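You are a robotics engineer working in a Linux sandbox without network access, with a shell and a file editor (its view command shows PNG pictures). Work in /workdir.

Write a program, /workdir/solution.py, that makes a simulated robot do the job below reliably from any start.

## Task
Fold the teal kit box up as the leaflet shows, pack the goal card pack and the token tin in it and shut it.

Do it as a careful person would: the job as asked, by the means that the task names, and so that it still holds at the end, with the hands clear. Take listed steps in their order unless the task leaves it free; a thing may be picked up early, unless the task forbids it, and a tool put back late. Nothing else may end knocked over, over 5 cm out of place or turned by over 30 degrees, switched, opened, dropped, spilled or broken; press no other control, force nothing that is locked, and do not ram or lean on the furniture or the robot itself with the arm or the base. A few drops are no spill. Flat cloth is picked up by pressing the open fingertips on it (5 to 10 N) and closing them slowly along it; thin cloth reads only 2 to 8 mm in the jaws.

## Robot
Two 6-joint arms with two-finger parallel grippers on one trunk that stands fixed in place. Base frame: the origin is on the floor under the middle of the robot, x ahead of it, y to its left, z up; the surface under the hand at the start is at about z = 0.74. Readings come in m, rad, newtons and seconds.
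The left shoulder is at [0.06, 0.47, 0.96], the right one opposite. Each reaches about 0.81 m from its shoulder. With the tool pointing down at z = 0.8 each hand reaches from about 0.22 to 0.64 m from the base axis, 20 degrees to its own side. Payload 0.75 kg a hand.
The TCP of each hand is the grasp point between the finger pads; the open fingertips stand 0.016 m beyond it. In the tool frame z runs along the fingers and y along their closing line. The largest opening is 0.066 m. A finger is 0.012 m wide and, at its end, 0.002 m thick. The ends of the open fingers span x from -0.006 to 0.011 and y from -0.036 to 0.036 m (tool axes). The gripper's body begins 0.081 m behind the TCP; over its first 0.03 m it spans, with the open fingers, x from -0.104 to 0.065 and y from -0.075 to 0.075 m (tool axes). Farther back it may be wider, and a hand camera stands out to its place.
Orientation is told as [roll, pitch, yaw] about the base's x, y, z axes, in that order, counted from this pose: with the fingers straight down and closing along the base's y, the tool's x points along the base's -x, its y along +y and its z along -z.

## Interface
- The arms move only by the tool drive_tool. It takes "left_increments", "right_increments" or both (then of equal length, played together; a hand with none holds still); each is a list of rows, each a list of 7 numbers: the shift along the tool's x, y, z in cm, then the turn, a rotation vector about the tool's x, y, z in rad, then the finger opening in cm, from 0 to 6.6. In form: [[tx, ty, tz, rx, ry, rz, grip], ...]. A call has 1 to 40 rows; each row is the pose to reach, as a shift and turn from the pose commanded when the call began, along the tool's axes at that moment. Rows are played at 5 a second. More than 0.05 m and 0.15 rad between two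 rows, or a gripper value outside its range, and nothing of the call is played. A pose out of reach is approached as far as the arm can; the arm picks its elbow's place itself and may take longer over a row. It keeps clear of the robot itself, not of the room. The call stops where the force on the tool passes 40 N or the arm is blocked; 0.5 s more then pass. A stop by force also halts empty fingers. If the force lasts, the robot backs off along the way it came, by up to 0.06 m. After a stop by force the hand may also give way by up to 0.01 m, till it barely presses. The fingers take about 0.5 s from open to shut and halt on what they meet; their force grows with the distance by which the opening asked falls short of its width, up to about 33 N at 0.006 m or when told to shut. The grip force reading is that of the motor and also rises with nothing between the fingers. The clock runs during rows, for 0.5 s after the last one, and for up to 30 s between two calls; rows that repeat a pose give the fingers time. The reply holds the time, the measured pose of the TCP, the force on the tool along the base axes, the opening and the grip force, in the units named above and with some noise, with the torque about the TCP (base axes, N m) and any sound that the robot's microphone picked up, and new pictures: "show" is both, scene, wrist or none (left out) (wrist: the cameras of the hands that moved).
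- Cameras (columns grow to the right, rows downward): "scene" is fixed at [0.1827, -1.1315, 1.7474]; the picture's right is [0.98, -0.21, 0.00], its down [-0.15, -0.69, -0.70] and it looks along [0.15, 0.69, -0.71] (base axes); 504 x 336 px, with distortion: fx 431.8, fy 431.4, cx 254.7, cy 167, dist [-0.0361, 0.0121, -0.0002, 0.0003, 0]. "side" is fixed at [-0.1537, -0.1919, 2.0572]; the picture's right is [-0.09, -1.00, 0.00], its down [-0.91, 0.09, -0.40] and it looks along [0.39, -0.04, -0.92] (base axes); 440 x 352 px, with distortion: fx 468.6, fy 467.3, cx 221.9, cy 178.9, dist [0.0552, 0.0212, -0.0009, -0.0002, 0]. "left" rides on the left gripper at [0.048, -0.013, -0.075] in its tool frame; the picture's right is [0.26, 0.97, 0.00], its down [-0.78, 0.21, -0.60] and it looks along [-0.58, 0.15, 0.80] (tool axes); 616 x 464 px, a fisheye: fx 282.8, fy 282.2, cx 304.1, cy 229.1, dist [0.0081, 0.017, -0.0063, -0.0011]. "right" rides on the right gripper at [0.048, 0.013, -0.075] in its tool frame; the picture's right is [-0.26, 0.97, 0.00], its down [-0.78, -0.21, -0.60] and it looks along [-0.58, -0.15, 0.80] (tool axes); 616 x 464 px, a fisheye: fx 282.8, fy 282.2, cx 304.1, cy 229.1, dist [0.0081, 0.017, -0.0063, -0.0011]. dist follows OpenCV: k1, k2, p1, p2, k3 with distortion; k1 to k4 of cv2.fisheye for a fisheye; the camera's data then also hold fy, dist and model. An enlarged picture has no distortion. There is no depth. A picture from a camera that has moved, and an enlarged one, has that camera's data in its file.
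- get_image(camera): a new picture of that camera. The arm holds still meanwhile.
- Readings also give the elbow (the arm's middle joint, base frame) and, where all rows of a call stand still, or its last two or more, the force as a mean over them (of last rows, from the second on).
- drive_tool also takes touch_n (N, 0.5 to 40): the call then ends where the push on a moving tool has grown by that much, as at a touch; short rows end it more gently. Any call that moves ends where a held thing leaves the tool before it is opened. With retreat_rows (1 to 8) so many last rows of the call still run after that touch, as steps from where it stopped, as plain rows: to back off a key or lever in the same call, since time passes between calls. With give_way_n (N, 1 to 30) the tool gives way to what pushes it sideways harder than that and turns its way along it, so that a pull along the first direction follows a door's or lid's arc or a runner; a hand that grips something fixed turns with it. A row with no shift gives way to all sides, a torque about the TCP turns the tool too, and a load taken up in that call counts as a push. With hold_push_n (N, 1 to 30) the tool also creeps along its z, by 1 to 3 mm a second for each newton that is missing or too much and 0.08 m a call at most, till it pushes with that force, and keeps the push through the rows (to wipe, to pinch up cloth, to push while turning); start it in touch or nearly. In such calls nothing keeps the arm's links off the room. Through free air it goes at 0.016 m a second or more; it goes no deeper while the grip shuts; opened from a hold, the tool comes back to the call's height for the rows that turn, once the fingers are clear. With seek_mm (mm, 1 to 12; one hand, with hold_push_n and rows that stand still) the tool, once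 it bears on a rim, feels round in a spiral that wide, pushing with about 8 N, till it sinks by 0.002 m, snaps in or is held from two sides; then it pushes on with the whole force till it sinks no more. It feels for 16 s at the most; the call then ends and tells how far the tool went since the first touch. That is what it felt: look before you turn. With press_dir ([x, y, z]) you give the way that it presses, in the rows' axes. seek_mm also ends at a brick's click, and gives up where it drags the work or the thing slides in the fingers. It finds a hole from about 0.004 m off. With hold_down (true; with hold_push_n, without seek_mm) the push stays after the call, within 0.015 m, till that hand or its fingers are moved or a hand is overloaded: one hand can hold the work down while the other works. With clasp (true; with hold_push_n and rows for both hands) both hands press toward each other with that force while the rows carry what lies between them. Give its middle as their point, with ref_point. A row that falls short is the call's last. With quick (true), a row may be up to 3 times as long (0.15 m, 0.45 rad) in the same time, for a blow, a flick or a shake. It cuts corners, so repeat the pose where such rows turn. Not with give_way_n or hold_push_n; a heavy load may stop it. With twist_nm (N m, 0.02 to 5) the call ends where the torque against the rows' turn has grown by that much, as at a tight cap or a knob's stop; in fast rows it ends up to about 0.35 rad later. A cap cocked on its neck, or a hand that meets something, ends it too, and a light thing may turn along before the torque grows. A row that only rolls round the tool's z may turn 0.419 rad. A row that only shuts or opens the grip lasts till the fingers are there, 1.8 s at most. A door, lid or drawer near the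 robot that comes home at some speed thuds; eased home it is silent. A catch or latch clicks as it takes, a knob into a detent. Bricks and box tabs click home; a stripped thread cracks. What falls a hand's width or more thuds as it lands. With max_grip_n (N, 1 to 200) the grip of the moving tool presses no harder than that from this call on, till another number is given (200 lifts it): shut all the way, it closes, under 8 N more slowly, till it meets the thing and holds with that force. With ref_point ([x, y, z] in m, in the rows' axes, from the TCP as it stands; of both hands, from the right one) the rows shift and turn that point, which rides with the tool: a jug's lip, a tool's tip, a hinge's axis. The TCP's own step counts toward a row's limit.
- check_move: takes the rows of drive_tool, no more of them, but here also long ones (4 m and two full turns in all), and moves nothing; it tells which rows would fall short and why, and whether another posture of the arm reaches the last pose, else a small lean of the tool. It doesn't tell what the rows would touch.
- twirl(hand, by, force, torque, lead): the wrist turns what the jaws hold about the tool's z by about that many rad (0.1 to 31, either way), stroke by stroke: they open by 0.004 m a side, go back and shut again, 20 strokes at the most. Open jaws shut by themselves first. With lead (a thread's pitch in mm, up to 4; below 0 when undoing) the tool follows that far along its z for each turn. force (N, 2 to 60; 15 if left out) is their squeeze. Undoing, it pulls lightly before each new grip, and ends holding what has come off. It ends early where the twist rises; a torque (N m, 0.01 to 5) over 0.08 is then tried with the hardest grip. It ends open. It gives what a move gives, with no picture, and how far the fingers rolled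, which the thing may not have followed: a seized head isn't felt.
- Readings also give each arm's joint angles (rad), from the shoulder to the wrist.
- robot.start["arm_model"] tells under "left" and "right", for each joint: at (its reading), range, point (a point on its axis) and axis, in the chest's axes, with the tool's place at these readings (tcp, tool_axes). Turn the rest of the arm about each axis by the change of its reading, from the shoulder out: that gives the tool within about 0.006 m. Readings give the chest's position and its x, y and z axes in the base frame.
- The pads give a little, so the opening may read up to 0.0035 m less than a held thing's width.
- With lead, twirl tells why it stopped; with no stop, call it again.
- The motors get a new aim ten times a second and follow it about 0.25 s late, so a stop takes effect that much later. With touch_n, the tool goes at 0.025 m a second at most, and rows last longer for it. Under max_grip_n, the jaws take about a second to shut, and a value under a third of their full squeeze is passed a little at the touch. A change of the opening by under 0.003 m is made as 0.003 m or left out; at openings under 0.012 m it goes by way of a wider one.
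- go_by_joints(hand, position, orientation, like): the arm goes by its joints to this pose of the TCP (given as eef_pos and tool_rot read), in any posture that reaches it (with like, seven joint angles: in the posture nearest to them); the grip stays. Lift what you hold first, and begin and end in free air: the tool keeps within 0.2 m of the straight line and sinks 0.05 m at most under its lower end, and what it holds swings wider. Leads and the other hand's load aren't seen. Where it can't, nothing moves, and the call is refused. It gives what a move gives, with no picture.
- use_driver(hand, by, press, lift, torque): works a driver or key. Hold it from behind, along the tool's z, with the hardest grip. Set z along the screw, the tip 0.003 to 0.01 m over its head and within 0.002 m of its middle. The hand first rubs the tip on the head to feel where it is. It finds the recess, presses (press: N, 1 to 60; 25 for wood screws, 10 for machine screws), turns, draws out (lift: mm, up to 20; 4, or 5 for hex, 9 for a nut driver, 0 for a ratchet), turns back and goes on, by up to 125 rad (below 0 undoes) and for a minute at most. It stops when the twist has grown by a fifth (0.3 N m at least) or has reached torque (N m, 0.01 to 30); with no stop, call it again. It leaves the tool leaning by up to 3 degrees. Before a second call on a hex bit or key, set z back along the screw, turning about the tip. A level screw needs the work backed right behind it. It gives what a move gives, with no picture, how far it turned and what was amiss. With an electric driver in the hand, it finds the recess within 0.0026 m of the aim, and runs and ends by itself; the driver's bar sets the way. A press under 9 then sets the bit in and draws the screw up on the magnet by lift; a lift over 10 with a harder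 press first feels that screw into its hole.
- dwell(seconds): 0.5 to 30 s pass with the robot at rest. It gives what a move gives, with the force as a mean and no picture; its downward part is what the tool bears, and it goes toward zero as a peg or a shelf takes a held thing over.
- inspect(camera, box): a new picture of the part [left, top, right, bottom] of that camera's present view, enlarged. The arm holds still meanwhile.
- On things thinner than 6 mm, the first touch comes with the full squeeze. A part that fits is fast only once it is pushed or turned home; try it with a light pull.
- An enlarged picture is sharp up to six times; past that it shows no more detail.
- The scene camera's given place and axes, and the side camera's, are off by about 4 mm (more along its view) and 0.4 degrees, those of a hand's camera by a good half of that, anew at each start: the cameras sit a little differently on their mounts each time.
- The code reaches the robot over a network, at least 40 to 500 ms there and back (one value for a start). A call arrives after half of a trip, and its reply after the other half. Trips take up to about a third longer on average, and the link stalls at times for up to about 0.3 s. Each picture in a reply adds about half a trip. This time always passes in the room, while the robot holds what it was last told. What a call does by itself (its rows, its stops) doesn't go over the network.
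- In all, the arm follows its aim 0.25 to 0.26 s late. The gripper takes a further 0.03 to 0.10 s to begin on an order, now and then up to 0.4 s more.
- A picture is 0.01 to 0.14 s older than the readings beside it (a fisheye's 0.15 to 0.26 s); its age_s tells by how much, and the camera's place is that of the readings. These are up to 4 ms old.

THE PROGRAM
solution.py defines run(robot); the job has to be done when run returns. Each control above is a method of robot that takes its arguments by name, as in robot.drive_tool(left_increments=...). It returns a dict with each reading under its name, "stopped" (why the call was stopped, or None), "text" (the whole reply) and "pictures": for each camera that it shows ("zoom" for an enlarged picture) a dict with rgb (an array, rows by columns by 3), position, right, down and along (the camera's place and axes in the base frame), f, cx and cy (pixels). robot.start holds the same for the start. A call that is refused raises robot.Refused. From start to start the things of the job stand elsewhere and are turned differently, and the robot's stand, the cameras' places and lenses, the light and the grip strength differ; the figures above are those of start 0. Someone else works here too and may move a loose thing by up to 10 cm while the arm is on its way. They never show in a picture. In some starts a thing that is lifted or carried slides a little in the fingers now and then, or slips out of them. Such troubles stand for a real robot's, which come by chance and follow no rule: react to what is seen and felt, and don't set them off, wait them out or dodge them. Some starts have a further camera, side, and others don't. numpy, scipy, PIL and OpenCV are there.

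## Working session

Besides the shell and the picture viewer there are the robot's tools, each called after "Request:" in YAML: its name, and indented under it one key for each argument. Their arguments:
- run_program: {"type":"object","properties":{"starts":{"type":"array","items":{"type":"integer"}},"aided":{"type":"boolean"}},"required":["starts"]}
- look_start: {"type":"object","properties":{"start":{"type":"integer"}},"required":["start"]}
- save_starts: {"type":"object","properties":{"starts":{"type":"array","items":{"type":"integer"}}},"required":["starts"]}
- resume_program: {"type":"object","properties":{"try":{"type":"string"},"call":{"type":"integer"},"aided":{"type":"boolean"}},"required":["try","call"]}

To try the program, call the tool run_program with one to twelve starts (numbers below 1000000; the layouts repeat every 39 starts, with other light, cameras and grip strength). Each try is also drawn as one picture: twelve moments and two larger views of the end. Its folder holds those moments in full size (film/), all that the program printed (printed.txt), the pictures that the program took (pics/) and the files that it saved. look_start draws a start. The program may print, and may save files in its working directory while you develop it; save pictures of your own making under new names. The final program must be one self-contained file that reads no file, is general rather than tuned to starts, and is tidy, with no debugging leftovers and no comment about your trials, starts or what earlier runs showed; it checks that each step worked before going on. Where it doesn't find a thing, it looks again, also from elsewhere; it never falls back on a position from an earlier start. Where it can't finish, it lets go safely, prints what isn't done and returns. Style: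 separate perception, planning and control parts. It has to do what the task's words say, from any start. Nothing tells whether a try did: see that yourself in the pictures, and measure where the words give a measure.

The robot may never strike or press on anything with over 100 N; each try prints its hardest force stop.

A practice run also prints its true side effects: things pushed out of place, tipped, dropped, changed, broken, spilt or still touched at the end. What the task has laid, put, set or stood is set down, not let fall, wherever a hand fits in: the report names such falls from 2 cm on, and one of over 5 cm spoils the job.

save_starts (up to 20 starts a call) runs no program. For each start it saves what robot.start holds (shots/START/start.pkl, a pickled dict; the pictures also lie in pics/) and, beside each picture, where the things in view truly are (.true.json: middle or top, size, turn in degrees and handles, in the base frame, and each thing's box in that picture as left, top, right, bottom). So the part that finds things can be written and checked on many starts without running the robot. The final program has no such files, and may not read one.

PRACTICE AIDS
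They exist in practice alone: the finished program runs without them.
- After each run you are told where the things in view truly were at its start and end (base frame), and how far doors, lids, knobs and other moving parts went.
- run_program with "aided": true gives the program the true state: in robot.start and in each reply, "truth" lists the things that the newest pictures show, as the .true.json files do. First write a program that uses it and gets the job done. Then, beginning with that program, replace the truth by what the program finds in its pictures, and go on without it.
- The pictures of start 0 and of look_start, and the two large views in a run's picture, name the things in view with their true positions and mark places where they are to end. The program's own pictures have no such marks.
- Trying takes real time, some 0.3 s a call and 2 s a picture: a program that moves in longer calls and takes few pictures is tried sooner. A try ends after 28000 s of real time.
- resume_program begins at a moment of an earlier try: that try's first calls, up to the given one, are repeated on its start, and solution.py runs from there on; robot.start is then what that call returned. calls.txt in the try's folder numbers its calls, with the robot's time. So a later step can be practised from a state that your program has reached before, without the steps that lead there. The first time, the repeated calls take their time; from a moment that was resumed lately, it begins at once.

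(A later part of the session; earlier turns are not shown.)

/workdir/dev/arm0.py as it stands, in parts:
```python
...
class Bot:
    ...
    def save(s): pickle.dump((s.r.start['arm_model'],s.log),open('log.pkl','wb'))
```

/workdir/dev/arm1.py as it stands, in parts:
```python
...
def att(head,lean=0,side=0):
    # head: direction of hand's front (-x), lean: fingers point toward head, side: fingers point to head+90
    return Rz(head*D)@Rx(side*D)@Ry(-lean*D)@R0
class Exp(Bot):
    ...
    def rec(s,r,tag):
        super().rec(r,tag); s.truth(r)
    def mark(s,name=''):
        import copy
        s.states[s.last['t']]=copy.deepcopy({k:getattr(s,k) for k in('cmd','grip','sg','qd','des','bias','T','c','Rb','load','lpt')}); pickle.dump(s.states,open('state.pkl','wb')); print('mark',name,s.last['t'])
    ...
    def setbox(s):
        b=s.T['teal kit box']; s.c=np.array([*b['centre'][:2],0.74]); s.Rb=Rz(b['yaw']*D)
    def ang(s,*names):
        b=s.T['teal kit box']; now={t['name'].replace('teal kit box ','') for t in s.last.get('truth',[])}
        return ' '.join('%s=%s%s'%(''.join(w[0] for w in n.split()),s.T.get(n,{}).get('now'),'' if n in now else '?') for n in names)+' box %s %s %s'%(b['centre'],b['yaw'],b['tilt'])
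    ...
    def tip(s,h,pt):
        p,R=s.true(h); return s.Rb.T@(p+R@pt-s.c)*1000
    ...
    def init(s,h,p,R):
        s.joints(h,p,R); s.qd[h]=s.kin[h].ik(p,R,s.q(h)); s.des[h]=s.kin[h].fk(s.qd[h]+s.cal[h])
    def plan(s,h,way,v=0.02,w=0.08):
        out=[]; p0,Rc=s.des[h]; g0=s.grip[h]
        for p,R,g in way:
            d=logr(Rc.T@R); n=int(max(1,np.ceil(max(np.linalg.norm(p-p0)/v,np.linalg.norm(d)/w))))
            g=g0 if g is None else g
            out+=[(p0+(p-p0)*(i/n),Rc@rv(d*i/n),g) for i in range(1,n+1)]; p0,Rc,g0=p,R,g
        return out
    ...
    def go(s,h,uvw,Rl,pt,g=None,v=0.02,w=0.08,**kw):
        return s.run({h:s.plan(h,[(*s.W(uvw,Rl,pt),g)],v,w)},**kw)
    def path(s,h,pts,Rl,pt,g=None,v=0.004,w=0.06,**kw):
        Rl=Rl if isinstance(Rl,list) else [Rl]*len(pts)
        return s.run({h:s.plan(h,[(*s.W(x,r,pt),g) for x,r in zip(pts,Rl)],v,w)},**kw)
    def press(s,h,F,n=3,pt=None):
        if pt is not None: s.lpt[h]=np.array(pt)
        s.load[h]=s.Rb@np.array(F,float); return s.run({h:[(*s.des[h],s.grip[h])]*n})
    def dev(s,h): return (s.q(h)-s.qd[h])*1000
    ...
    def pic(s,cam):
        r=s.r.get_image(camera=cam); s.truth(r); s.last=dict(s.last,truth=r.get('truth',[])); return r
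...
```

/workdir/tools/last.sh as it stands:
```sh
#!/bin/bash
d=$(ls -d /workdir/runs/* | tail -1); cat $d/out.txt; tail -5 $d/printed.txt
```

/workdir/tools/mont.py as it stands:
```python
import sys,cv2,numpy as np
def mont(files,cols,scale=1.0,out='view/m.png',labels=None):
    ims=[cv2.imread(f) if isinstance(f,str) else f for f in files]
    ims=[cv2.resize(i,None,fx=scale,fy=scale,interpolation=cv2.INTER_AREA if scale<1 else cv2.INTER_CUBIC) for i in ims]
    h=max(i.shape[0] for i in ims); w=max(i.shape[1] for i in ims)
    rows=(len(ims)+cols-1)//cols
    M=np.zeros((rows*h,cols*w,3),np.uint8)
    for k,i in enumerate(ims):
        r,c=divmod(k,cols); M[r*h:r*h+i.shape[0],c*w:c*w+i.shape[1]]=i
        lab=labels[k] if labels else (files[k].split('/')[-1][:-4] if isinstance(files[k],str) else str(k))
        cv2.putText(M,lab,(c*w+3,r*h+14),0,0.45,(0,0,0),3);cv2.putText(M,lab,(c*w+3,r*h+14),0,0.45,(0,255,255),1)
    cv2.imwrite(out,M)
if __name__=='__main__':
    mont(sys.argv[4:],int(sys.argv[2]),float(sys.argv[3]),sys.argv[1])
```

```bash
cd /workdir; tools/last.sh; d=$(ls -d runs/* | tail -1); python3 tools/mont.py view/m.png 4 0.7 $(ls $d/pics/*.png | tail -4)
```

```text
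down in [65.2 -0.4  1.5] out [131.1  -0.4  -1.9] w 0.066 0.2 [ 0.1 -1.9  5.6  1.2 -3.9 -1. ] rs=0.0 box [0.326, -0.105, 0.741] -3.0 0
press in [66.5 -0.5  1.1] out [132.   -0.2  -1.7] w 0.0656 0.1 [  3.1  -1.9   5.6 -10.8  -7.9   4. ] rs=0.0 box [0.326, -0.105, 0.741] -3.0 0
mark  15.7
grip in [67.7 -1.5  1.5] out [129.   -1.3  -1. ] w 0.0614 0.0 [  0.3  -4.3   8.8 -11.  -10.5   1.5] rs=0.0 box [0.327, -0.105, 0.741] -3.0 0
grip in [68.  -1.9  1. ] out [127.2  -1.7  -1.4] w 0.0592 3.2 [  0.2  -0.9   4.2 -15.2  -7.3   4.6] rs=0.3 box [0.326, -0.105, 0.741] -3.0 0
roll 1 in [68.5 -1.7  1.6] out [127.7  -1.6   1.5] w 0.0592 2.3 [ -0.5  -3.7   7.1 -15.2 -11.2   6.5] rs=3.2 box [0.326, -0.105, 0.741] -3.0 0
roll -2 in [67.7 -2.   1.3] out [126.7  -1.9   3.4] w 0.059 1.9 [-4.   0.9  0.8 -2.9 -0.9 -3.2] rs=6.1 box [0.326, -0.106, 0.741] -3.0 0
roll -6 in [68.  -1.8  1.9] out [125.7  -2.3   7.9] w 0.0581 0.0 [-4.9  0.6 -0.5  0.3  2.6  4.5] rs=0.8 box [0.326, -0.106, 0.741] -3.0 0
roll -10 in [66.8 -2.2  1.5] out [123.9  -3.   11.3] w 0.0579 0.1 [-6.2 -3.4  9.1  5.7 -7.1  3.4] rs=0.8 box [0.325, -0.106, 0.741] -3.0 0
roll -15 in [67.2 -1.9  2.5] out [123.   -3.1  16.9] w 0.0576 0.0 [-10.1  -5.3   7.7  15.2  -7.6   0.5] rs=0.8 box [0.325, -0.106, 0.741] -4.0 0
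roll -20 in [66.2 -2.4  2.3] out [120.4  -4.2  21. ] w 0.0574 0.1 [-12.6  -4.9   4.5  27.1  -2.5  -1.3] rs=0.8 box [0.324, -0.106, 0.741] -4.0 0
roll -26 in [67.  -2.4  2.7] out [114.8  -4.7  24.6] w 0.0526 0.2 [-14.1  -4.7   0.4  42.4   0.1  -4.3] rs=0.8 box [0.324, -0.107, 0.741] -4.0 0
roll -32 in [66.3 -1.7  3. ] out [111.1  -4.2  29.6] w 0.0521 0.1 [-13.   -6.6  -2.4  44.3  -1.1  -2.4] rs=0.8 box [0.324, -0.107, 0.741] -4.0 0
open in [61.7 -2.1  2.7] out [118.3  -5.   35.8] w 0.0656 0.0 [-5.6 -9.4  5.3 53.1  3.5 -5.2] rs=0.8 box [0.32, -0.106, 0.741] -4.0 0
level in [62.6 -2.7  0.7] out [128.5  -1.1   0.4] w 0.066 0.0 [  5.1  -0.1   6.   -7.    7.1 -16. ] rs=0.8 box [0.321, -0.106, 0.741] -4.0 0
```

View /workdir/view/m.png

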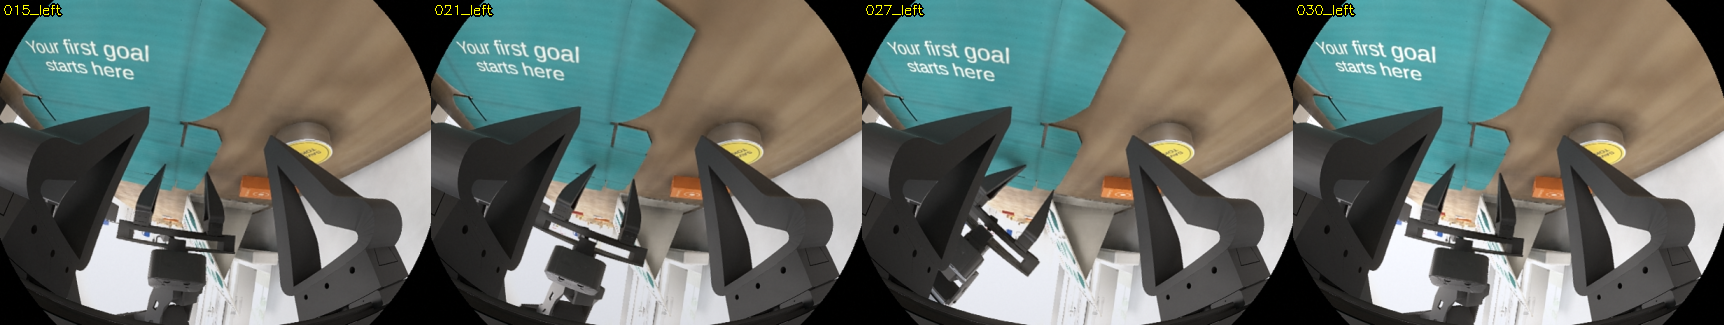

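```bash
cd /workdir; cat > solution.py <<'E'
import sys,os; sys.path.insert(0,'/workdir/dev')
from arm1 import *
def run(robot):
    sys.stdout=open('out.txt','w',buffering=1); b=Exp(robot); h='right'
    b.init('left',np.array([0.35,0.12,1.0]),R0); b.init('right',np.array([0.33,-0.28,1.0]),R0)
    b.go('left',[100,190,60],att(-90,10),np.zeros(3),0.066)
    def st(tag):
        w=b.last[h+'_width']; print(tag,'in',b.tip(h,[0.003,w/2,0.016]),'out',b.tip(h,[0.003,-w/2,0.016]),'w',w,b.last[h+'_finger_force'],b.dev(h),b.ang('right side'))
    I=np.array([0.003,0.033,0.016]); V=0; U=66
    b.go(h,[U,V,70],att(90,0,3),I,0.066); b.go(h,[U,V,10],att(90,0,3),I,v=0.01);b.go(h,[U,V,2],att(90,0,3),I,v=0.003); st('down')
    b.press(h,[0,0,-15],pt=[0.003,0.026,0.016]); st('press'); b.mark()
    I=np.array([0.003,0.030,0.016]); b.go(h,[U,V,2],att(90,0,3),I,0.059); st('grip')
    b.go(h,[U,V,2],att(90,0,3),I,0.0,max_grip_n=7); b.press(h,[0,0,-15]); st('grip')
    b.pic('left'); b.lpt[h]=I
    for s in (0,-4,-8,-14,-20,-26,-32,-38):
        w=b.last[h+'_width']; I=np.array([0.003,w/2,0.016]); b.lpt[h]=I; b.go(h,[U,V,2],att(90,0,s),I,w=0.02); st('roll %d'%s)
        if s in (-14,-38): b.pic('left')
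    for s in (-26,-14,0):
        w=b.last[h+'_width']; I=np.array([0.003,w/2,0.016]); b.lpt[h]=I; b.go(h,[U,V,2],att(90,0,s),I,w=0.02); st('roll %d'%s)
    I=np.array([0.003,0.033,0.016]); b.go(h,[U,V,2],att(90,0,s),I,0.066); st('open'); b.pic('left')
    b.save()
E
```

```text
(no output)
```

Request:
run_program:
  starts: [0]
  aided: true

```text
start 0: the program ran to its end; ended at 48 s after 26 calls; force stops 0; side effects: kit box is still touched; picture: runs/011_start0/film.png
truly, at the start (base frame, m): teal kit box middle [0.326, -0.105, 0.741], turned -3.0 degrees; goal card pack middle [0.554, -0.119, 0.749], turned -78.0 degrees; teal kit box inside top [0.326, -0.103, 0.743], turned -3.0 degrees; token tin middle [0.527, 0.025, 0.749], turned -111.0 degrees; teal kit box inner wall middle [0.319, -0.247, 0.741], turned to 0.0 degrees (shut 90.0, open 0.0); teal kit box wall top middle [0.32, -0.223, 0.741], turned to -0.0 degrees (shut 90.0, open 0.0); teal kit box front wall middle [0.321, -0.198, 0.741], turned to -0.0 degrees (shut 90.0, open 0.0); teal kit box right front ear middle [0.426, -0.206, 0.741], turned to -0.0 degrees (shut 90.0, open 0.0); teal kit box lid middle [0.336, 0.076, 0.741], turned to 0.0 degrees (shut 90.0, open 0.0); teal kit box back wall middle [0.331, -0.012, 0.741], turned to -0.0 degrees (shut 90.0, open 0.0); teal kit box left front ear middle [0.216, -0.194, 0.741], turned to -0.0 degrees (shut 90.0, open 0.0); teal kit box right lid wing middle [0.432, 0.074, 0.741], turned to 0.0 degrees (shut 90.0, open 0.0); box leaflet middle [0.529, -0.475, 0.873], turned -90.0 degrees; teal kit box right back ear middle [0.436, -0.018, 0.741], turned to 0.0 degrees (shut 90.0, open 0.0); teal kit box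 lid flap middle [0.34, 0.159, 0.741], turned to 0.0 degrees (shut 90.0, open 0.0); teal kit box left lid wing middle [0.241, 0.084, 0.741], turned to 0.0 degrees (shut 90.0, open 0.0)
truly, at the end (base frame, m): teal kit box middle [0.362, -0.097, 0.741], turned -2.0 degrees; goal card pack middle [0.554, -0.119, 0.749], turned -78.0 degrees; teal kit box inside top [0.362, -0.095, 0.743], turned -2.0 degrees; token tin middle [0.527, 0.025, 0.749], turned -111.0 degrees; teal kit box right lid wing middle [0.463, 0.085, 0.742], turned to 0.0 degrees (shut 90.0, open 0.0); teal kit box right side middle [0.468, -0.1, 0.742], turned to 0.6 degrees (shut 90.0, open 0.0); teal kit box lid middle [0.368, 0.085, 0.742], turned to -0.0 degrees (shut 90.0, open 0.0); teal kit box back wall middle [0.365, -0.003, 0.742], turned to 0.0 degrees (shut 90.0, open 0.0); teal kit box right back ear middle [0.47, -0.007, 0.742], turned to 0.0 degrees (shut 90.0, open 0.0); teal kit box front wall middle [0.36, -0.19, 0.742], turned to 0.0 degrees (shut 90.0, open 0.0); teal kit box right front ear middle [0.465, -0.195, 0.742], turned to 0.0 degrees (shut 90.0, open 0.0); teal kit box lid flap middle [0.37, 0.168, 0.742], turned to 0.0 degrees (shut 90.0, open 0.0); teal kit box wall top middle [0.359, -0.215, 0.742], turned to -0.0 degrees (shut 90.0, open 0.0); teal kit box left side middle [0.257, -0.093, 0.742], turned to 0.0 degrees (shut 90.0, open 0.0); teal kit box inner wall middle [0.358, -0.239, 0.742], turned to -0.0 degrees (shut 90.0, open 0.0); teal kit box left lid wing middle [0.272, 0.09, 0.742], turned to 0.0 degrees (shut 90.0, open 0.0)
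truly, parts that move: teal kit box inner wall turns from 90 (shut) to 0 (open) degrees: 0 at the start, 0 to 0 on the way, -0 at the end; teal kit box wall top turns from 90 (shut) to 0 (open) degrees: -0 at the start, -0 to -0 on the way, -0 at the end; teal kit box front wall turns from 90 (shut) to 0 (open) degrees: -0 at the start, -0 to -0 on the way, 0 at the end; teal kit box right front ear turns from 90 (shut) to 0 (open) degrees: -0 at the start, -0 to -0 on the way, 0 at the end; teal kit box lid turns from 90 (shut) to 0 (open) degrees: 0 at the start, 0 to 0 on the way, -0 at the end; teal kit box back wall turns from 90 (shut) to 0 (open) degrees: -0 at the start, -0 to -0 on the way, 0 at the end; teal kit box left front ear turns from 90 (shut) to 0 (open) degrees: -0 at the start, -0 to -0 on the way, -0 at the end; teal kit box right lid wing turns from 90 (shut) to 0 (open) degrees: 0 at the start, 0 to 0 on the way, 0 at the end
```

```bash
cd /workdir; tools/last.sh; d=$(ls -d runs/* | tail -1); python3 tools/mont.py view/m.png 4 0.7 $(ls $d/pics/*.png | tail -4)
```

```text
down in [65.1  0.2  1.6] out [131.    0.2  -2. ] w 0.066 0.0 [ 1.1  0.1  1.6  1.2 -0.9  1. ] rs=0.0 box [0.326, -0.105, 0.741] -3.0 0
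press in [65.6  0.6  1.2] out [130.9   0.6  -1.7] w 0.0653 0.2 [ 5.1 -1.9  5.6 -8.8 -7.9  8. ] rs=0.0 box [0.326, -0.105, 0.741] -3.0 0
mark  15.7
grip in [66.2 -1.3  1.1] out [126.2  -1.1  -1.5] w 0.0601 2.9 [  2.9  -3.1   8.4 -13.1  -8.3   5.2] rs=0.2 box [0.325, -0.106, 0.741] -3.0 0
grip in [67.8 -2.   1.2] out [126.1  -1.9  -1.1] w 0.0583 4.9 [  0.9  -5.1  11.4 -13.1 -11.3   4.2] rs=0.4 box [0.325, -0.106, 0.741] -4.0 0
roll 0 in [69.1 -2.4  1.1] out [124.8  -2.1   1.7] w 0.0557 4.8 [ -2.4  -4.2  11.   -9.  -12.8  -2.6] rs=3.7 box [0.323, -0.106, 0.741] -4.0 0
roll -4 in [71.7 -2.1  1.8] out [112.3  -1.9   4.6] w 0.0407 0.4 [ 1.2 -4.4 11.9 -3.3 -4.3 -2.2] rs=0.6 box [0.324, -0.106, 0.741] -4.0 0
roll -8 in [76.6 -2.   2. ] out [91.9 -2.1  4. ] w 0.0154 0.0 [-1.2 -0.5  7.9  4.8 -1.8  4.2] rs=0.6 box [0.327, -0.107, 0.741] -4.0 0
roll -14 in [74.7 -4.3  1.8] out [74.7 -4.3  1.8] w 0.0 25.7 [-14.7   2.8  -1.3  28.5   6.   -3.9] rs=0.6 box [0.325, -0.108, 0.742] -4.0 0
roll -20 in [67.9 -5.3  2.2] out [67.9 -5.3  2.2] w 0.0 26.0 [-20.6  -7.2   5.7  44.6  -2.6  -9. ] rs=0.6 box [0.319, -0.109, 0.741] -5.0 0
roll -26 in [67.2 -5.4  2.5] out [67.2 -5.4  2.5] w 0.0 26.0 [-18.7  -8.6   2.8  52.8   0.6  -7.5] rs=0.6 box [0.318, -0.109, 0.741] -5.0 0
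roll -32 in [66.2 -4.5  2.6] out [66.2 -4.5  2.6] w 0.0 26.0 [-14.6  -7.9  -3.5  64.    4.2 -14.1] rs=0.6 box [0.317, -0.109, 0.741] -5.0 0
roll -38 in [66.2 -4.6  2. ] out [66.2 -4.6  2. ] w 0.0 26.1 [-15.5 -10.1  -0.6  62.   -8.2 -11.9] rs=0.6 box [0.317, -0.109, 0.741] -5.0 0
roll -26 in [66.  -5.4  1.8] out [66.  -5.4  1.8] w 0.0 25.4 [-16.7  -6.6   0.8  57.8   5.6 -12.5] rs=0.6 box [0.317, -0.108, 0.741] -5.0 0
roll -14 in [63.7 -3.6  1.9] out [63.7 -3.6  1.9] w 0.0 25.5 [-7.  -2.7  1.  28.4 15.6  3.1] rs=0.6 box [0.315, -0.107, 0.741] -5.0 0
roll 0 in [64.1 -4.4  1.4] out [64.1 -4.4  1.4] w 0.0 25.9 [-3.5 -2.   6.7  2.  11.3  7.3] rs=0.6 box [0.315, -0.106, 0.741] -5.0 0
open in [48.6 11.   2.1] out [113.5  12.    1. ] w 0.0649 0.0 [36.1 -0.1  2.  14.  11.1 13. ] rs=0.6 box [0.362, -0.097, 0.741] -2.0 0
```

```bash
cd /workdir; cat > solution.py <<'E'
import sys,os; sys.path.insert(0,'/workdir/dev')
from arm1 import *
def run(robot):
    sys.stdout=open('out.txt','w',buffering=1); b=Exp(robot); h='right'
    b.init('left',np.array([0.35,0.12,1.0]),R0); b.init('right',np.array([0.33,-0.28,1.0]),R0)
    def st(tag):
        w=b.last[h+'_width']; print(tag,'in',b.tip(h,[0.003,w/2,0.016]),'out',b.tip(h,[0.003,-w/2,0.016]),'w',w,b.last[h+'_finger_force'],'F',b.last[h+'_force'],b.ang('right side'))
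    V=0; U=65
    for Fd,G,dw in ((28,6,1),(28,12,1),(28,12,0)):
        b.load[h]*=0; b.setbox(); print('---',Fd,G,dw)
        I=np.array([0.003,0.033,0.016])
        b.go(h,[U,V,30],att(90,0,3),I,0.066); b.go(h,[U,V,10],att(90,0,3),I,v=0.01);b.go(h,[U,V,2],att(90,0,3),I,v=0.003)
        b.press(h,[0,0,-Fd/2],pt=[0.003,0.028,0.016]); b.press(h,[0,0,-Fd]); st('press'); b.pic('scene')
        I=np.array([0.003,0.030,0.016]); b.go(h,[U,V,2],att(90,0,3),I,0.059,max_grip_n=G)
        b.go(h,[U,V,2],att(90,0,3),I,0.0); st('grip')
        for s in ((1,-1,-3,-6,-9,-13,-18) if dw else (-18,)):
            w=b.last[h+'_width']
            if w<0.045: break
            I=np.array([0.003,w/2,0.016]); b.lpt[h]=I; b.go(h,[U,V,2],att(90,0,s),I,w=0.02 if dw else 0.1); st('roll %d'%s)
            if dw: r=robot.dwell(seconds=1.5); b.rec(r,'w'); st('   wait')
        b.load[h]*=0; p,R=b.des[h]; b.run({h:b.plan(h,[(p+[0,0,0.03],R,None)])}); b.run({h:[(*b.des[h],0.066)]*3}); st('free')
    b.save()
E
```

```text
(no output)
```

Request:
run_program:
  starts: [0]
  aided: true

```text
start 0: the program ran to its end; ended at 80 s after 49 calls; force stops 0; side effects: none; picture: runs/012_start0/film.png
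truly, at the start (base frame, m): teal kit box middle [0.326, -0.105, 0.741], turned -3.0 degrees; goal card pack middle [0.554, -0.119, 0.749], turned -78.0 degrees; teal kit box inside top [0.326, -0.103, 0.743], turned -3.0 degrees; token tin middle [0.527, 0.025, 0.749], turned -111.0 degrees; teal kit box inner wall middle [0.319, -0.247, 0.741], turned to 0.0 degrees (shut 90.0, open 0.0); teal kit box wall top middle [0.32, -0.223, 0.741], turned to -0.0 degrees (shut 90.0, open 0.0); teal kit box front wall middle [0.321, -0.198, 0.741], turned to -0.0 degrees (shut 90.0, open 0.0); teal kit box right front ear middle [0.426, -0.206, 0.741], turned to -0.0 degrees (shut 90.0, open 0.0); teal kit box lid middle [0.336, 0.076, 0.741], turned to 0.0 degrees (shut 90.0, open 0.0); teal kit box back wall middle [0.331, -0.012, 0.741], turned to -0.0 degrees (shut 90.0, open 0.0); teal kit box left front ear middle [0.216, -0.194, 0.741], turned to -0.0 degrees (shut 90.0, open 0.0); teal kit box right lid wing middle [0.432, 0.074, 0.741], turned to 0.0 degrees (shut 90.0, open 0.0); box leaflet middle [0.529, -0.475, 0.873], turned -90.0 degrees; teal kit box right back ear middle [0.436, -0.018, 0.741], turned to 0.0 degrees (shut 90.0, open 0.0); teal kit box lid flap middle [0.34, 0.159, 0.741], turned to 0.0 degrees (shut 90.0, open 0.0); teal kit box left lid wing middle [0.241, 0.084, 0.741], turned to 0.0 degrees (shut 90.0, open 0.0)
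truly, at the end (base frame, m): teal kit box middle [0.338, -0.108, 0.742], turned -3.0 degrees; goal card pack middle [0.554, -0.119, 0.749], turned -78.0 degrees; teal kit box inside top [0.338, -0.106, 0.743], turned -3.0 degrees; token tin middle [0.527, 0.025, 0.749], turned -111.0 degrees; teal kit box right side middle [0.444, -0.113, 0.742], turned to 0.0 degrees (shut 90.0, open 0.0); teal kit box right back ear middle [0.448, -0.021, 0.742], turned to 0.0 degrees (shut 90.0, open 0.0); teal kit box right front ear middle [0.438, -0.209, 0.742], turned to 0.0 degrees (shut 90.0, open 0.0); teal kit box back wall middle [0.343, -0.015, 0.742], turned to -0.0 degrees (shut 90.0, open 0.0); teal kit box front wall middle [0.333, -0.201, 0.742], turned to 0.1 degrees (shut 90.0, open 0.0); teal kit box wall top middle [0.332, -0.226, 0.742], turned to -0.0 degrees (shut 90.0, open 0.0); teal kit box inner wall middle [0.331, -0.25, 0.742], turned to -0.0 degrees (shut 90.0, open 0.0); teal kit box right lid wing middle [0.443, 0.071, 0.742], turned to 0.0 degrees (shut 90.0, open 0.0); teal kit box lid middle [0.348, 0.073, 0.741], turned to 0.0 degrees (shut 90.0, open 0.0); teal kit box left side middle [0.233, -0.102, 0.742], turned to 0.0 degrees (shut 90.0, open 0.0); teal kit box left back ear middle [0.238, -0.01, 0.742], turned to 0.0 degrees (shut 90.0, open 0.0); teal kit box left front ear middle [0.228, -0.198, 0.742], turned to 0.0 degrees (shut 90.0, open 0.0)
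truly, parts that move: teal kit box inner wall turns from 90 (shut) to 0 (open) degrees: 0 at the start, 0 to 0 on the way, -0 at the end; teal kit box wall top turns from 90 (shut) to 0 (open) degrees: -0 at the start, -0 to -0 on the way, -0 at the end; teal kit box front wall turns from 90 (shut) to 0 (open) degrees: -0 at the start, -0 to 0.1 on the way, 0.1 at the end; teal kit box right front ear turns from 90 (shut) to 0 (open) degrees: -0 at the start, -0 to -0 on the way, 0 at the end; teal kit box lid turns from 90 (shut) to 0 (open) degrees: 0 at the start, 0 to 0 on the way, 0 at the end; teal kit box back wall turns from 90 (shut) to 0 (open) degrees: -0 at the start, -0 to -0 on the way, -0 at the end; teal kit box left front ear turns from 90 (shut) to 0 (open) degrees: -0 at the start, -0 to -0 on the way, 0 at the end; teal kit box right lid wing turns from 90 (shut) to 0 (open) degrees: 0 at the start, 0 to 0 on the way, 0 at the end
```

```bash
cd /workdir; tools/last.sh
```

```text
--- 28 6 1
press in [63.7  0.3  0.8] out [129.7   1.2  -1.9] w 0.066 0.0 F [-1.4, 0.9, 32.0] rs=0.0 box [0.326, -0.105, 0.741] -3.0 0
grip in [64.1 -0.3  1.1] out [127.5   0.8  -0.6] w 0.0634 7.0 F [4.5, 5.5, 13.7] rs=1.3 box [0.326, -0.105, 0.741] -3.0 0
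roll 1 in [64.  -0.8  0.7] out [127.4   0.1   0.4] w 0.0634 6.4 F [3.4, 6.5, 15.9] rs=3.5 box [0.326, -0.105, 0.741] -3.0 0
   wait in [64.1  0.2  1.6] out [127.5   1.3   1.6] w 0.0634 6.1 F [2.8, 6.4, 16.5] rs=3.5 box [0.326, -0.105, 0.741] -3.0 0
roll -1 in [64.1 -0.1  1.1] out [127.2   0.9   2.9] w 0.0631 6.1 F [5.4, 7.0, 14.4] rs=6.1 box [0.326, -0.105, 0.741] -3.0 0
   wait in [63.8 -0.5  0.6] out [126.8   0.5   2.4] w 0.0631 5.6 F [4.8, 6.5, 14.9] rs=6.1 box [0.326, -0.105, 0.741] -3.0 0
roll -3 in [64.3  0.   1.5] out [127.1   1.    5.6] w 0.0629 5.4 F [6.4, 7.4, 13.0] rs=9.1 box [0.326, -0.105, 0.741] -3.0 0
   wait in [64.3 -0.2  1.7] out [127.    0.7   6. ] w 0.0629 6.0 F [5.8, 7.0, 13.0] rs=9.3 box [0.326, -0.105, 0.741] -3.0 0
roll -6 in [63.6  0.   1.4] out [125.9   0.8   8.1] w 0.0627 4.3 F [5.0, 6.1, 12.1] rs=12.1 box [0.326, -0.105, 0.741] -3.0 0
   wait in [69.1 -0.1  1.2] out [103.2   0.4   4.5] w 0.0343 2.1 F [-3.5, 0.3, 15.0] rs=0.0 box [0.331, -0.106, 0.741] -3.0 0
free in [66.   2.7 34.6] out [131.5   2.9  41.9] w 0.066 0.2 F [0.2, 0.7, -4.4] rs=0.0 box [0.333, -0.106, 0.742] -3.0 0
--- 28 12 1
press in [66.2 -1.6  0.9] out [132.1  -1.4  -1.7] w 0.066 0.5 F [-1.8, 1.4, 31.0] rs=0.0 box [0.333, -0.106, 0.741] -3.0 0
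grip in [66.7 -1.8  1.1] out [127.3  -0.9  -0.8] w 0.0607 9.4 F [4.2, 4.5, 14.8] rs=0.3 box [0.333, -0.106, 0.741] -3.0 0
roll 1 in [67.  -1.4  1.2] out [127.5  -0.6   1.2] w 0.0605 9.6 F [4.9, 6.5, 15.5] rs=2.9 box [0.333, -0.106, 0.741] -3.0 0
   wait in [65.7 -1.3  0.7] out [126.2  -0.4   0.7] w 0.0605 9.7 F [4.0, 5.7, 15.0] rs=2.9 box [0.333, -0.107, 0.741] -3.0 0
roll -1 in [66.4 -1.2  1.6] out [126.8  -0.3   4. ] w 0.0605 10.2 F [5.7, 7.3, 13.2] rs=5.9 box [0.333, -0.107, 0.741] -3.0 0
   wait in [66.3 -1.2  1.1] out [126.7  -0.4   3.5] w 0.0605 10.1 F [6.2, 7.2, 13.4] rs=6.0 box [0.333, -0.107, 0.741] -3.0 0
roll -3 in [66.  -1.5  1.2] out [126.2  -0.7   5.2] w 0.0603 9.0 F [8.3, 8.0, 11.9] rs=8.2 box [0.333, -0.107, 0.741] -3.0 0
   wait in [65.8 -1.6  1. ] out [126.   -0.8   5. ] w 0.0603 10.2 F [6.5, 7.0, 12.6] rs=8.4 box [0.333, -0.107, 0.741] -3.0 0
roll -6 in [66.1 -0.9  1.9] out [125.9  -0.3   8.4] w 0.0601 10.3 F [7.7, 7.1, 13.0] rs=11.1 box [0.333, -0.107, 0.741] -3.0 0
   wait in [70.7 -1.3  1.1] out [101.3  -1.    4. ] w 0.0308 1.2 F [-4.5, -3.7, 13.7] rs=0.0 box [0.337, -0.107, 0.741] -3.0 0
free in [62.4  2.5 36.7] out [128.    2.8  43.7] w 0.066 0.0 F [-0.5, 0.1, -3.1] rs=0.0 box [0.339, -0.107, 0.742] -3.0 0
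--- 28 12 0
press in [64.7 -2.2  0.7] out [130.7  -1.8  -2.2] w 0.066 0.0 F [-2.2, -1.5, 29.9] rs=0.0 box [0.339, -0.107, 0.741] -3.0 0
grip in [64.2 -1.8  0.6] out [126.   -1.1  -1.5] w 0.0618 9.4 F [3.4, 4.6, 15.1] rs=0.5 box [0.339, -0.107, 0.741] -3.0 0
roll -18 in [65.  -1.9  1.3] out [109.2  -3.7  13.8] w 0.046 0.0 F [3.3, 3.6, 15.6] rs=0.0 box [0.338, -0.107, 0.741] -3.0 0
free in [63.1  4.1 33. ] out [125.8   4.2  53.6] w 0.066 0.0 F [4.4, 4.7, -5.2] rs=0.0 box [0.338, -0.108, 0.742] -3.0 0
```

```bash
cd /workdir; ls -la . dev tools runs; cat dev/base.py; cat dev/arm0.py
```

```text
.:
total 40
drwxr-xr-x  9 agent agent 4096 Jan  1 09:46 .
drwxr-xr-x 22 root  root  4096 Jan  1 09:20 ..
drwxr-xr-x  3 agent agent 4096 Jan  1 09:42 dev
drwxr-xr-x  2 agent agent 4096 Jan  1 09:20 pics
drwxr-xr-x 13 agent agent 4096 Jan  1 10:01 runs
drwxr-xr-x 22 agent agent 4096 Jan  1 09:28 shots
-rw-r--r--  1 agent agent 1445 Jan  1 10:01 solution.py
drwxr-xr-x  3 agent agent 4096 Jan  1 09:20 start0
drwxr-xr-x  2 agent agent 4096 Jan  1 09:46 tools
drwxr-xr-x  2 agent agent 4096 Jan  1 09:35 view

dev:
total 32
drwxr-xr-x 3 agent agent 4096 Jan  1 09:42 .
drwxr-xr-x 9 agent agent 4096 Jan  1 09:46 ..
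drwxr-xr-x 2 agent agent 4096 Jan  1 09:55 __pycache__
-rw-r--r-- 1 agent agent 2643 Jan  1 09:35 arm0.py
-rw-r--r-- 1 agent agent 5007 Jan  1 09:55 arm1.py
-rw-r--r-- 1 agent agent 2180 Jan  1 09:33 base.py
-rw-r--r-- 1 agent agent 3125 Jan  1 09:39 flatfit.py

runs:
total 52
drwxr-xr-x 13 agent agent 4096 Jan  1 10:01 .
drwxr-xr-x  9 agent agent 4096 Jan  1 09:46 ..
drwxr-xr-x  4 agent agent 4096 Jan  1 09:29 002_start0
drwxr-xr-x  4 agent agent 4096 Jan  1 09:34 003_start0
drwxr-xr-x  4 agent agent 4096 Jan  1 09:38 004_start0
drwxr-xr-x  4 agent agent 4096 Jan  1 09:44 005_start0
drwxr-xr-x  4 agent agent 4096 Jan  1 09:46 006_start0
drwxr-xr-x  4 agent agent 4096 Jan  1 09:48 007_start0
drwxr-xr-x  4 agent agent 4096 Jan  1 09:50 008_start0
drwxr-xr-x  4 agent agent 4096 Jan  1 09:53 009_start0
drwxr-xr-x  4 agent agent 4096 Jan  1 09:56 010_start0
drwxr-xr-x  4 agent agent 4096 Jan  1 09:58 011_start0
drwxr-xr-x  4 agent agent 4096 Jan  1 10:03 012_start0

tools:
total 16
drwxr-xr-x 2 agent agent 4096 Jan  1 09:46 .
drwxr-xr-x 9 agent agent 4096 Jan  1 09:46 ..
-rwxr-xr-x 1 agent agent   89 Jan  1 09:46 last.sh
-rw-r--r-- 1 agent agent  862 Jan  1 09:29 mont.py
import numpy as np, cv2, json, pickle
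from scipy.spatial.transform import Rotation as Rot
R0=np.diag([-1.,1,-1])
def rot_of(rpy): return Rot.from_euler('xyz',rpy).as_matrix()@R0
def rpy_of(R): return Rot.from_matrix(R@R0).as_euler('xyz')
def rv(v): return Rot.from_rotvec(v).as_matrix()
def logr(R): return Rot.from_matrix(R).as_rotvec()
def Rz(a): return rv([0,0,a])
def Rx(a): return rv([a,0,0])
def Ry(a): return rv([0,a,0])
D=np.pi/180
def load_pic(path):
    j=json.load(open(path[:-4]+'.json'))
    p={k:(np.array(v) if isinstance(v,list) else v) for k,v in j.items()}
    p['rgb']=cv2.imread(path)[...,::-1].copy(); return p
def camR(p): return np.array([p['right'],p['down'],p['along']]).T
def proj_cam(p,X):
    X=np.asarray(X,float); x,y,z=X[...,0],X[...,1],X[...,2]
    m=p.get('model'); fx=p['f']; fy=p.get('fy',fx)
    if m=='fisheye':
        r=np.hypot(x,y)+1e-12; t=np.arctan2(r,z); k=p['dist']; t2=t*t
        d=t*(1+t2*(k[0]+t2*(k[1]+t2*(k[2]+t2*k[3]))))/r
        a,b=x*d,y*d
    else:
        a,b=x/z,y/z
        if m=='radial':
            k=p['dist']; r2=a*a+b*b; g=1+r2*(k[0]+r2*(k[1]+r2*k[4]))
            a,b=a*g+2*k[2]*a*b+k[3]*(r2+2*a*a), b*g+k[2]*(r2+2*b*b)+2*k[3]*a*b
    return np.stack([fx*a+p['cx'],fy*b+p['cy']],-1)
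def proj(p,X): return proj_cam(p,(np.asarray(X)-p['position'])@camR(p))
def ray_cam(p,uv):
    uv=np.asarray(uv,float); fx=p['f']; fy=p.get('fy',fx); m=p.get('model')
    a=(uv[...,0]-p['cx'])/fx; b=(uv[...,1]-p['cy'])/fy
    if m=='fisheye':
        d=np.hypot(a,b)+1e-12; t=d.copy(); k=p['dist']
        for _ in range(8):
            t2=t*t; t=d/(1+t2*(k[0]+t2*(k[1]+t2*(k[2]+t2*k[3]))))
        return np.stack([a/d*np.sin(t),b/d*np.sin(t),np.cos(t)],-1)
    x,y=a.copy(),b.copy()
    if m=='radial':
        k=p['dist']
        for _ in range(8):
            r2=x*x+y*y; g=1+r2*(k[0]+r2*(k[1]+r2*k[4]))
            x,y=(a-2*k[2]*x*y-k[3]*(r2+2*x*x))/g,(b-k[2]*(r2+2*y*y)-2*k[3]*x*y)/g
    v=np.stack([x,y,np.ones_like(x)],-1); return v/np.linalg.norm(v,axis=-1,keepdims=True)
def ray(p,uv): return ray_cam(p,uv)@camR(p).T
def on_plane(p,uv,z):
    d=ray(p,uv); return p['position']+d*((z-p['position'][2])/d[...,2])[...,None]
from base import *
JI=[0,1,3,4,5,6]
class Kin:
    def __init__(s,m,chest):
        s.at=np.array(m['at'])[JI]; s.pt=np.array(m['point'])[JI]+chest; s.ax=np.array(m['axis'])[JI]
        s.ax/=np.linalg.norm(s.ax,axis=1,keepdims=True)
        s.rng=np.array(m['range'])[JI]; s.tcp=np.array(m['tcp'])+chest
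        U,_,V=np.linalg.svd(np.array(m['tool_axes']).T); s.R=U@V
    def fk(s,q,jac=False):
        R=np.eye(3); t=np.zeros(3); A=[];P=[]
        for i in range(6):
            a=s.ax[i]; A.append(R@a); P.append(R@s.pt[i]+t)
            K=np.array([[0,-a[2],a[1]],[a[2],0,-a[0]],[-a[1],a[0],0]]); d=q[i]-s.at[i]
            Q=np.eye(3)+np.sin(d)*K+(1-np.cos(d))*K@K
            t=t+R@(s.pt[i]-Q@s.pt[i]); R=R@Q
        p=R@s.tcp+t; Rt=R@s.R
        if not jac: return p,Rt
        A=np.array(A);P=np.array(P)
        return p,Rt,np.vstack([np.cross(A,p-P).T,A.T]),P
    def ik(s,p,R,q):
        q=np.array(q,float)
        for _ in range(40):
            a,B,J,_=s.fk(q,True); e=np.r_[p-a,logr(R@B.T)]
            if np.abs(e).max()<1e-6: break
            d=np.linalg.solve(J.T@J+1e-6*np.eye(6),J.T@e); q+=d*min(1,0.5/np.abs(d).max())
        return q
class Bot:
    def __init__(s,robot):
        s.r=robot; st=robot.start; s.log=[]
        s.kin={h:Kin(st['arm_model'][h],np.array([0,0,0.96])) for h in('left','right')}
        s.cmd={}; s.grip={h:0.066 for h in s.kin}; s.last=st
    def q(s,h): return np.array(s.last[h+'_joint angles'])[JI]
    def pose(s,h): return np.array(s.last[h+'_eef_pos']),rot_of(s.last[h+'_tool_rot'])
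    def rec(s,r,tag):
        s.last=r; s.log.append(dict(tag=tag,cmd={h:(c[0].copy(),c[1].copy()) for h,c in s.cmd.items()},r={k:v for k,v in r.items() if k!='pictures'}))
    def joints(s,h,p,R):
        r=s.r.go_by_joints(hand=h,position=list(map(float,p)),orientation=rpy_of(R).tolist()); s.cmd[h]=(np.array(p,float),R); s.rec(r,'j'); return r
    def rows(s,paths,**kw):
        a={}
        for h,path in paths.items():
            p0,Rc=s.cmd[h]
            a[h+'_increments']=[[*map(float,Rc.T@(p-p0)*100),*map(float,logr(Rc.T@R)),float(g*100)] for p,R,g in path]
        r=s.r.drive_tool(**a,**kw)
        for h,path in paths.items(): s.cmd[h]=(np.array(path[-1][0]),path[-1][1]); s.grip[h]=path[-1][2]
        s.rec(r,'d'); return r
    def line(s,h,p,R,g=None,v=0.02,w=0.08,n=None):
        p0,Rc=s.cmd[h]; d=logr(Rc.T@R); g=s.grip[h] if g is None else g
        n=n or int(max(1,np.ceil(max(np.linalg.norm(p-p0)/v,np.linalg.norm(d)/w))))
        return [(p0+(p-p0)*(i/n),Rc@rv(d*i/n),g) for i in range(1,n+1)]
    def save(s): pickle.dump((s.r.start['arm_model'],s.log),open('log.pkl','wb'))
```

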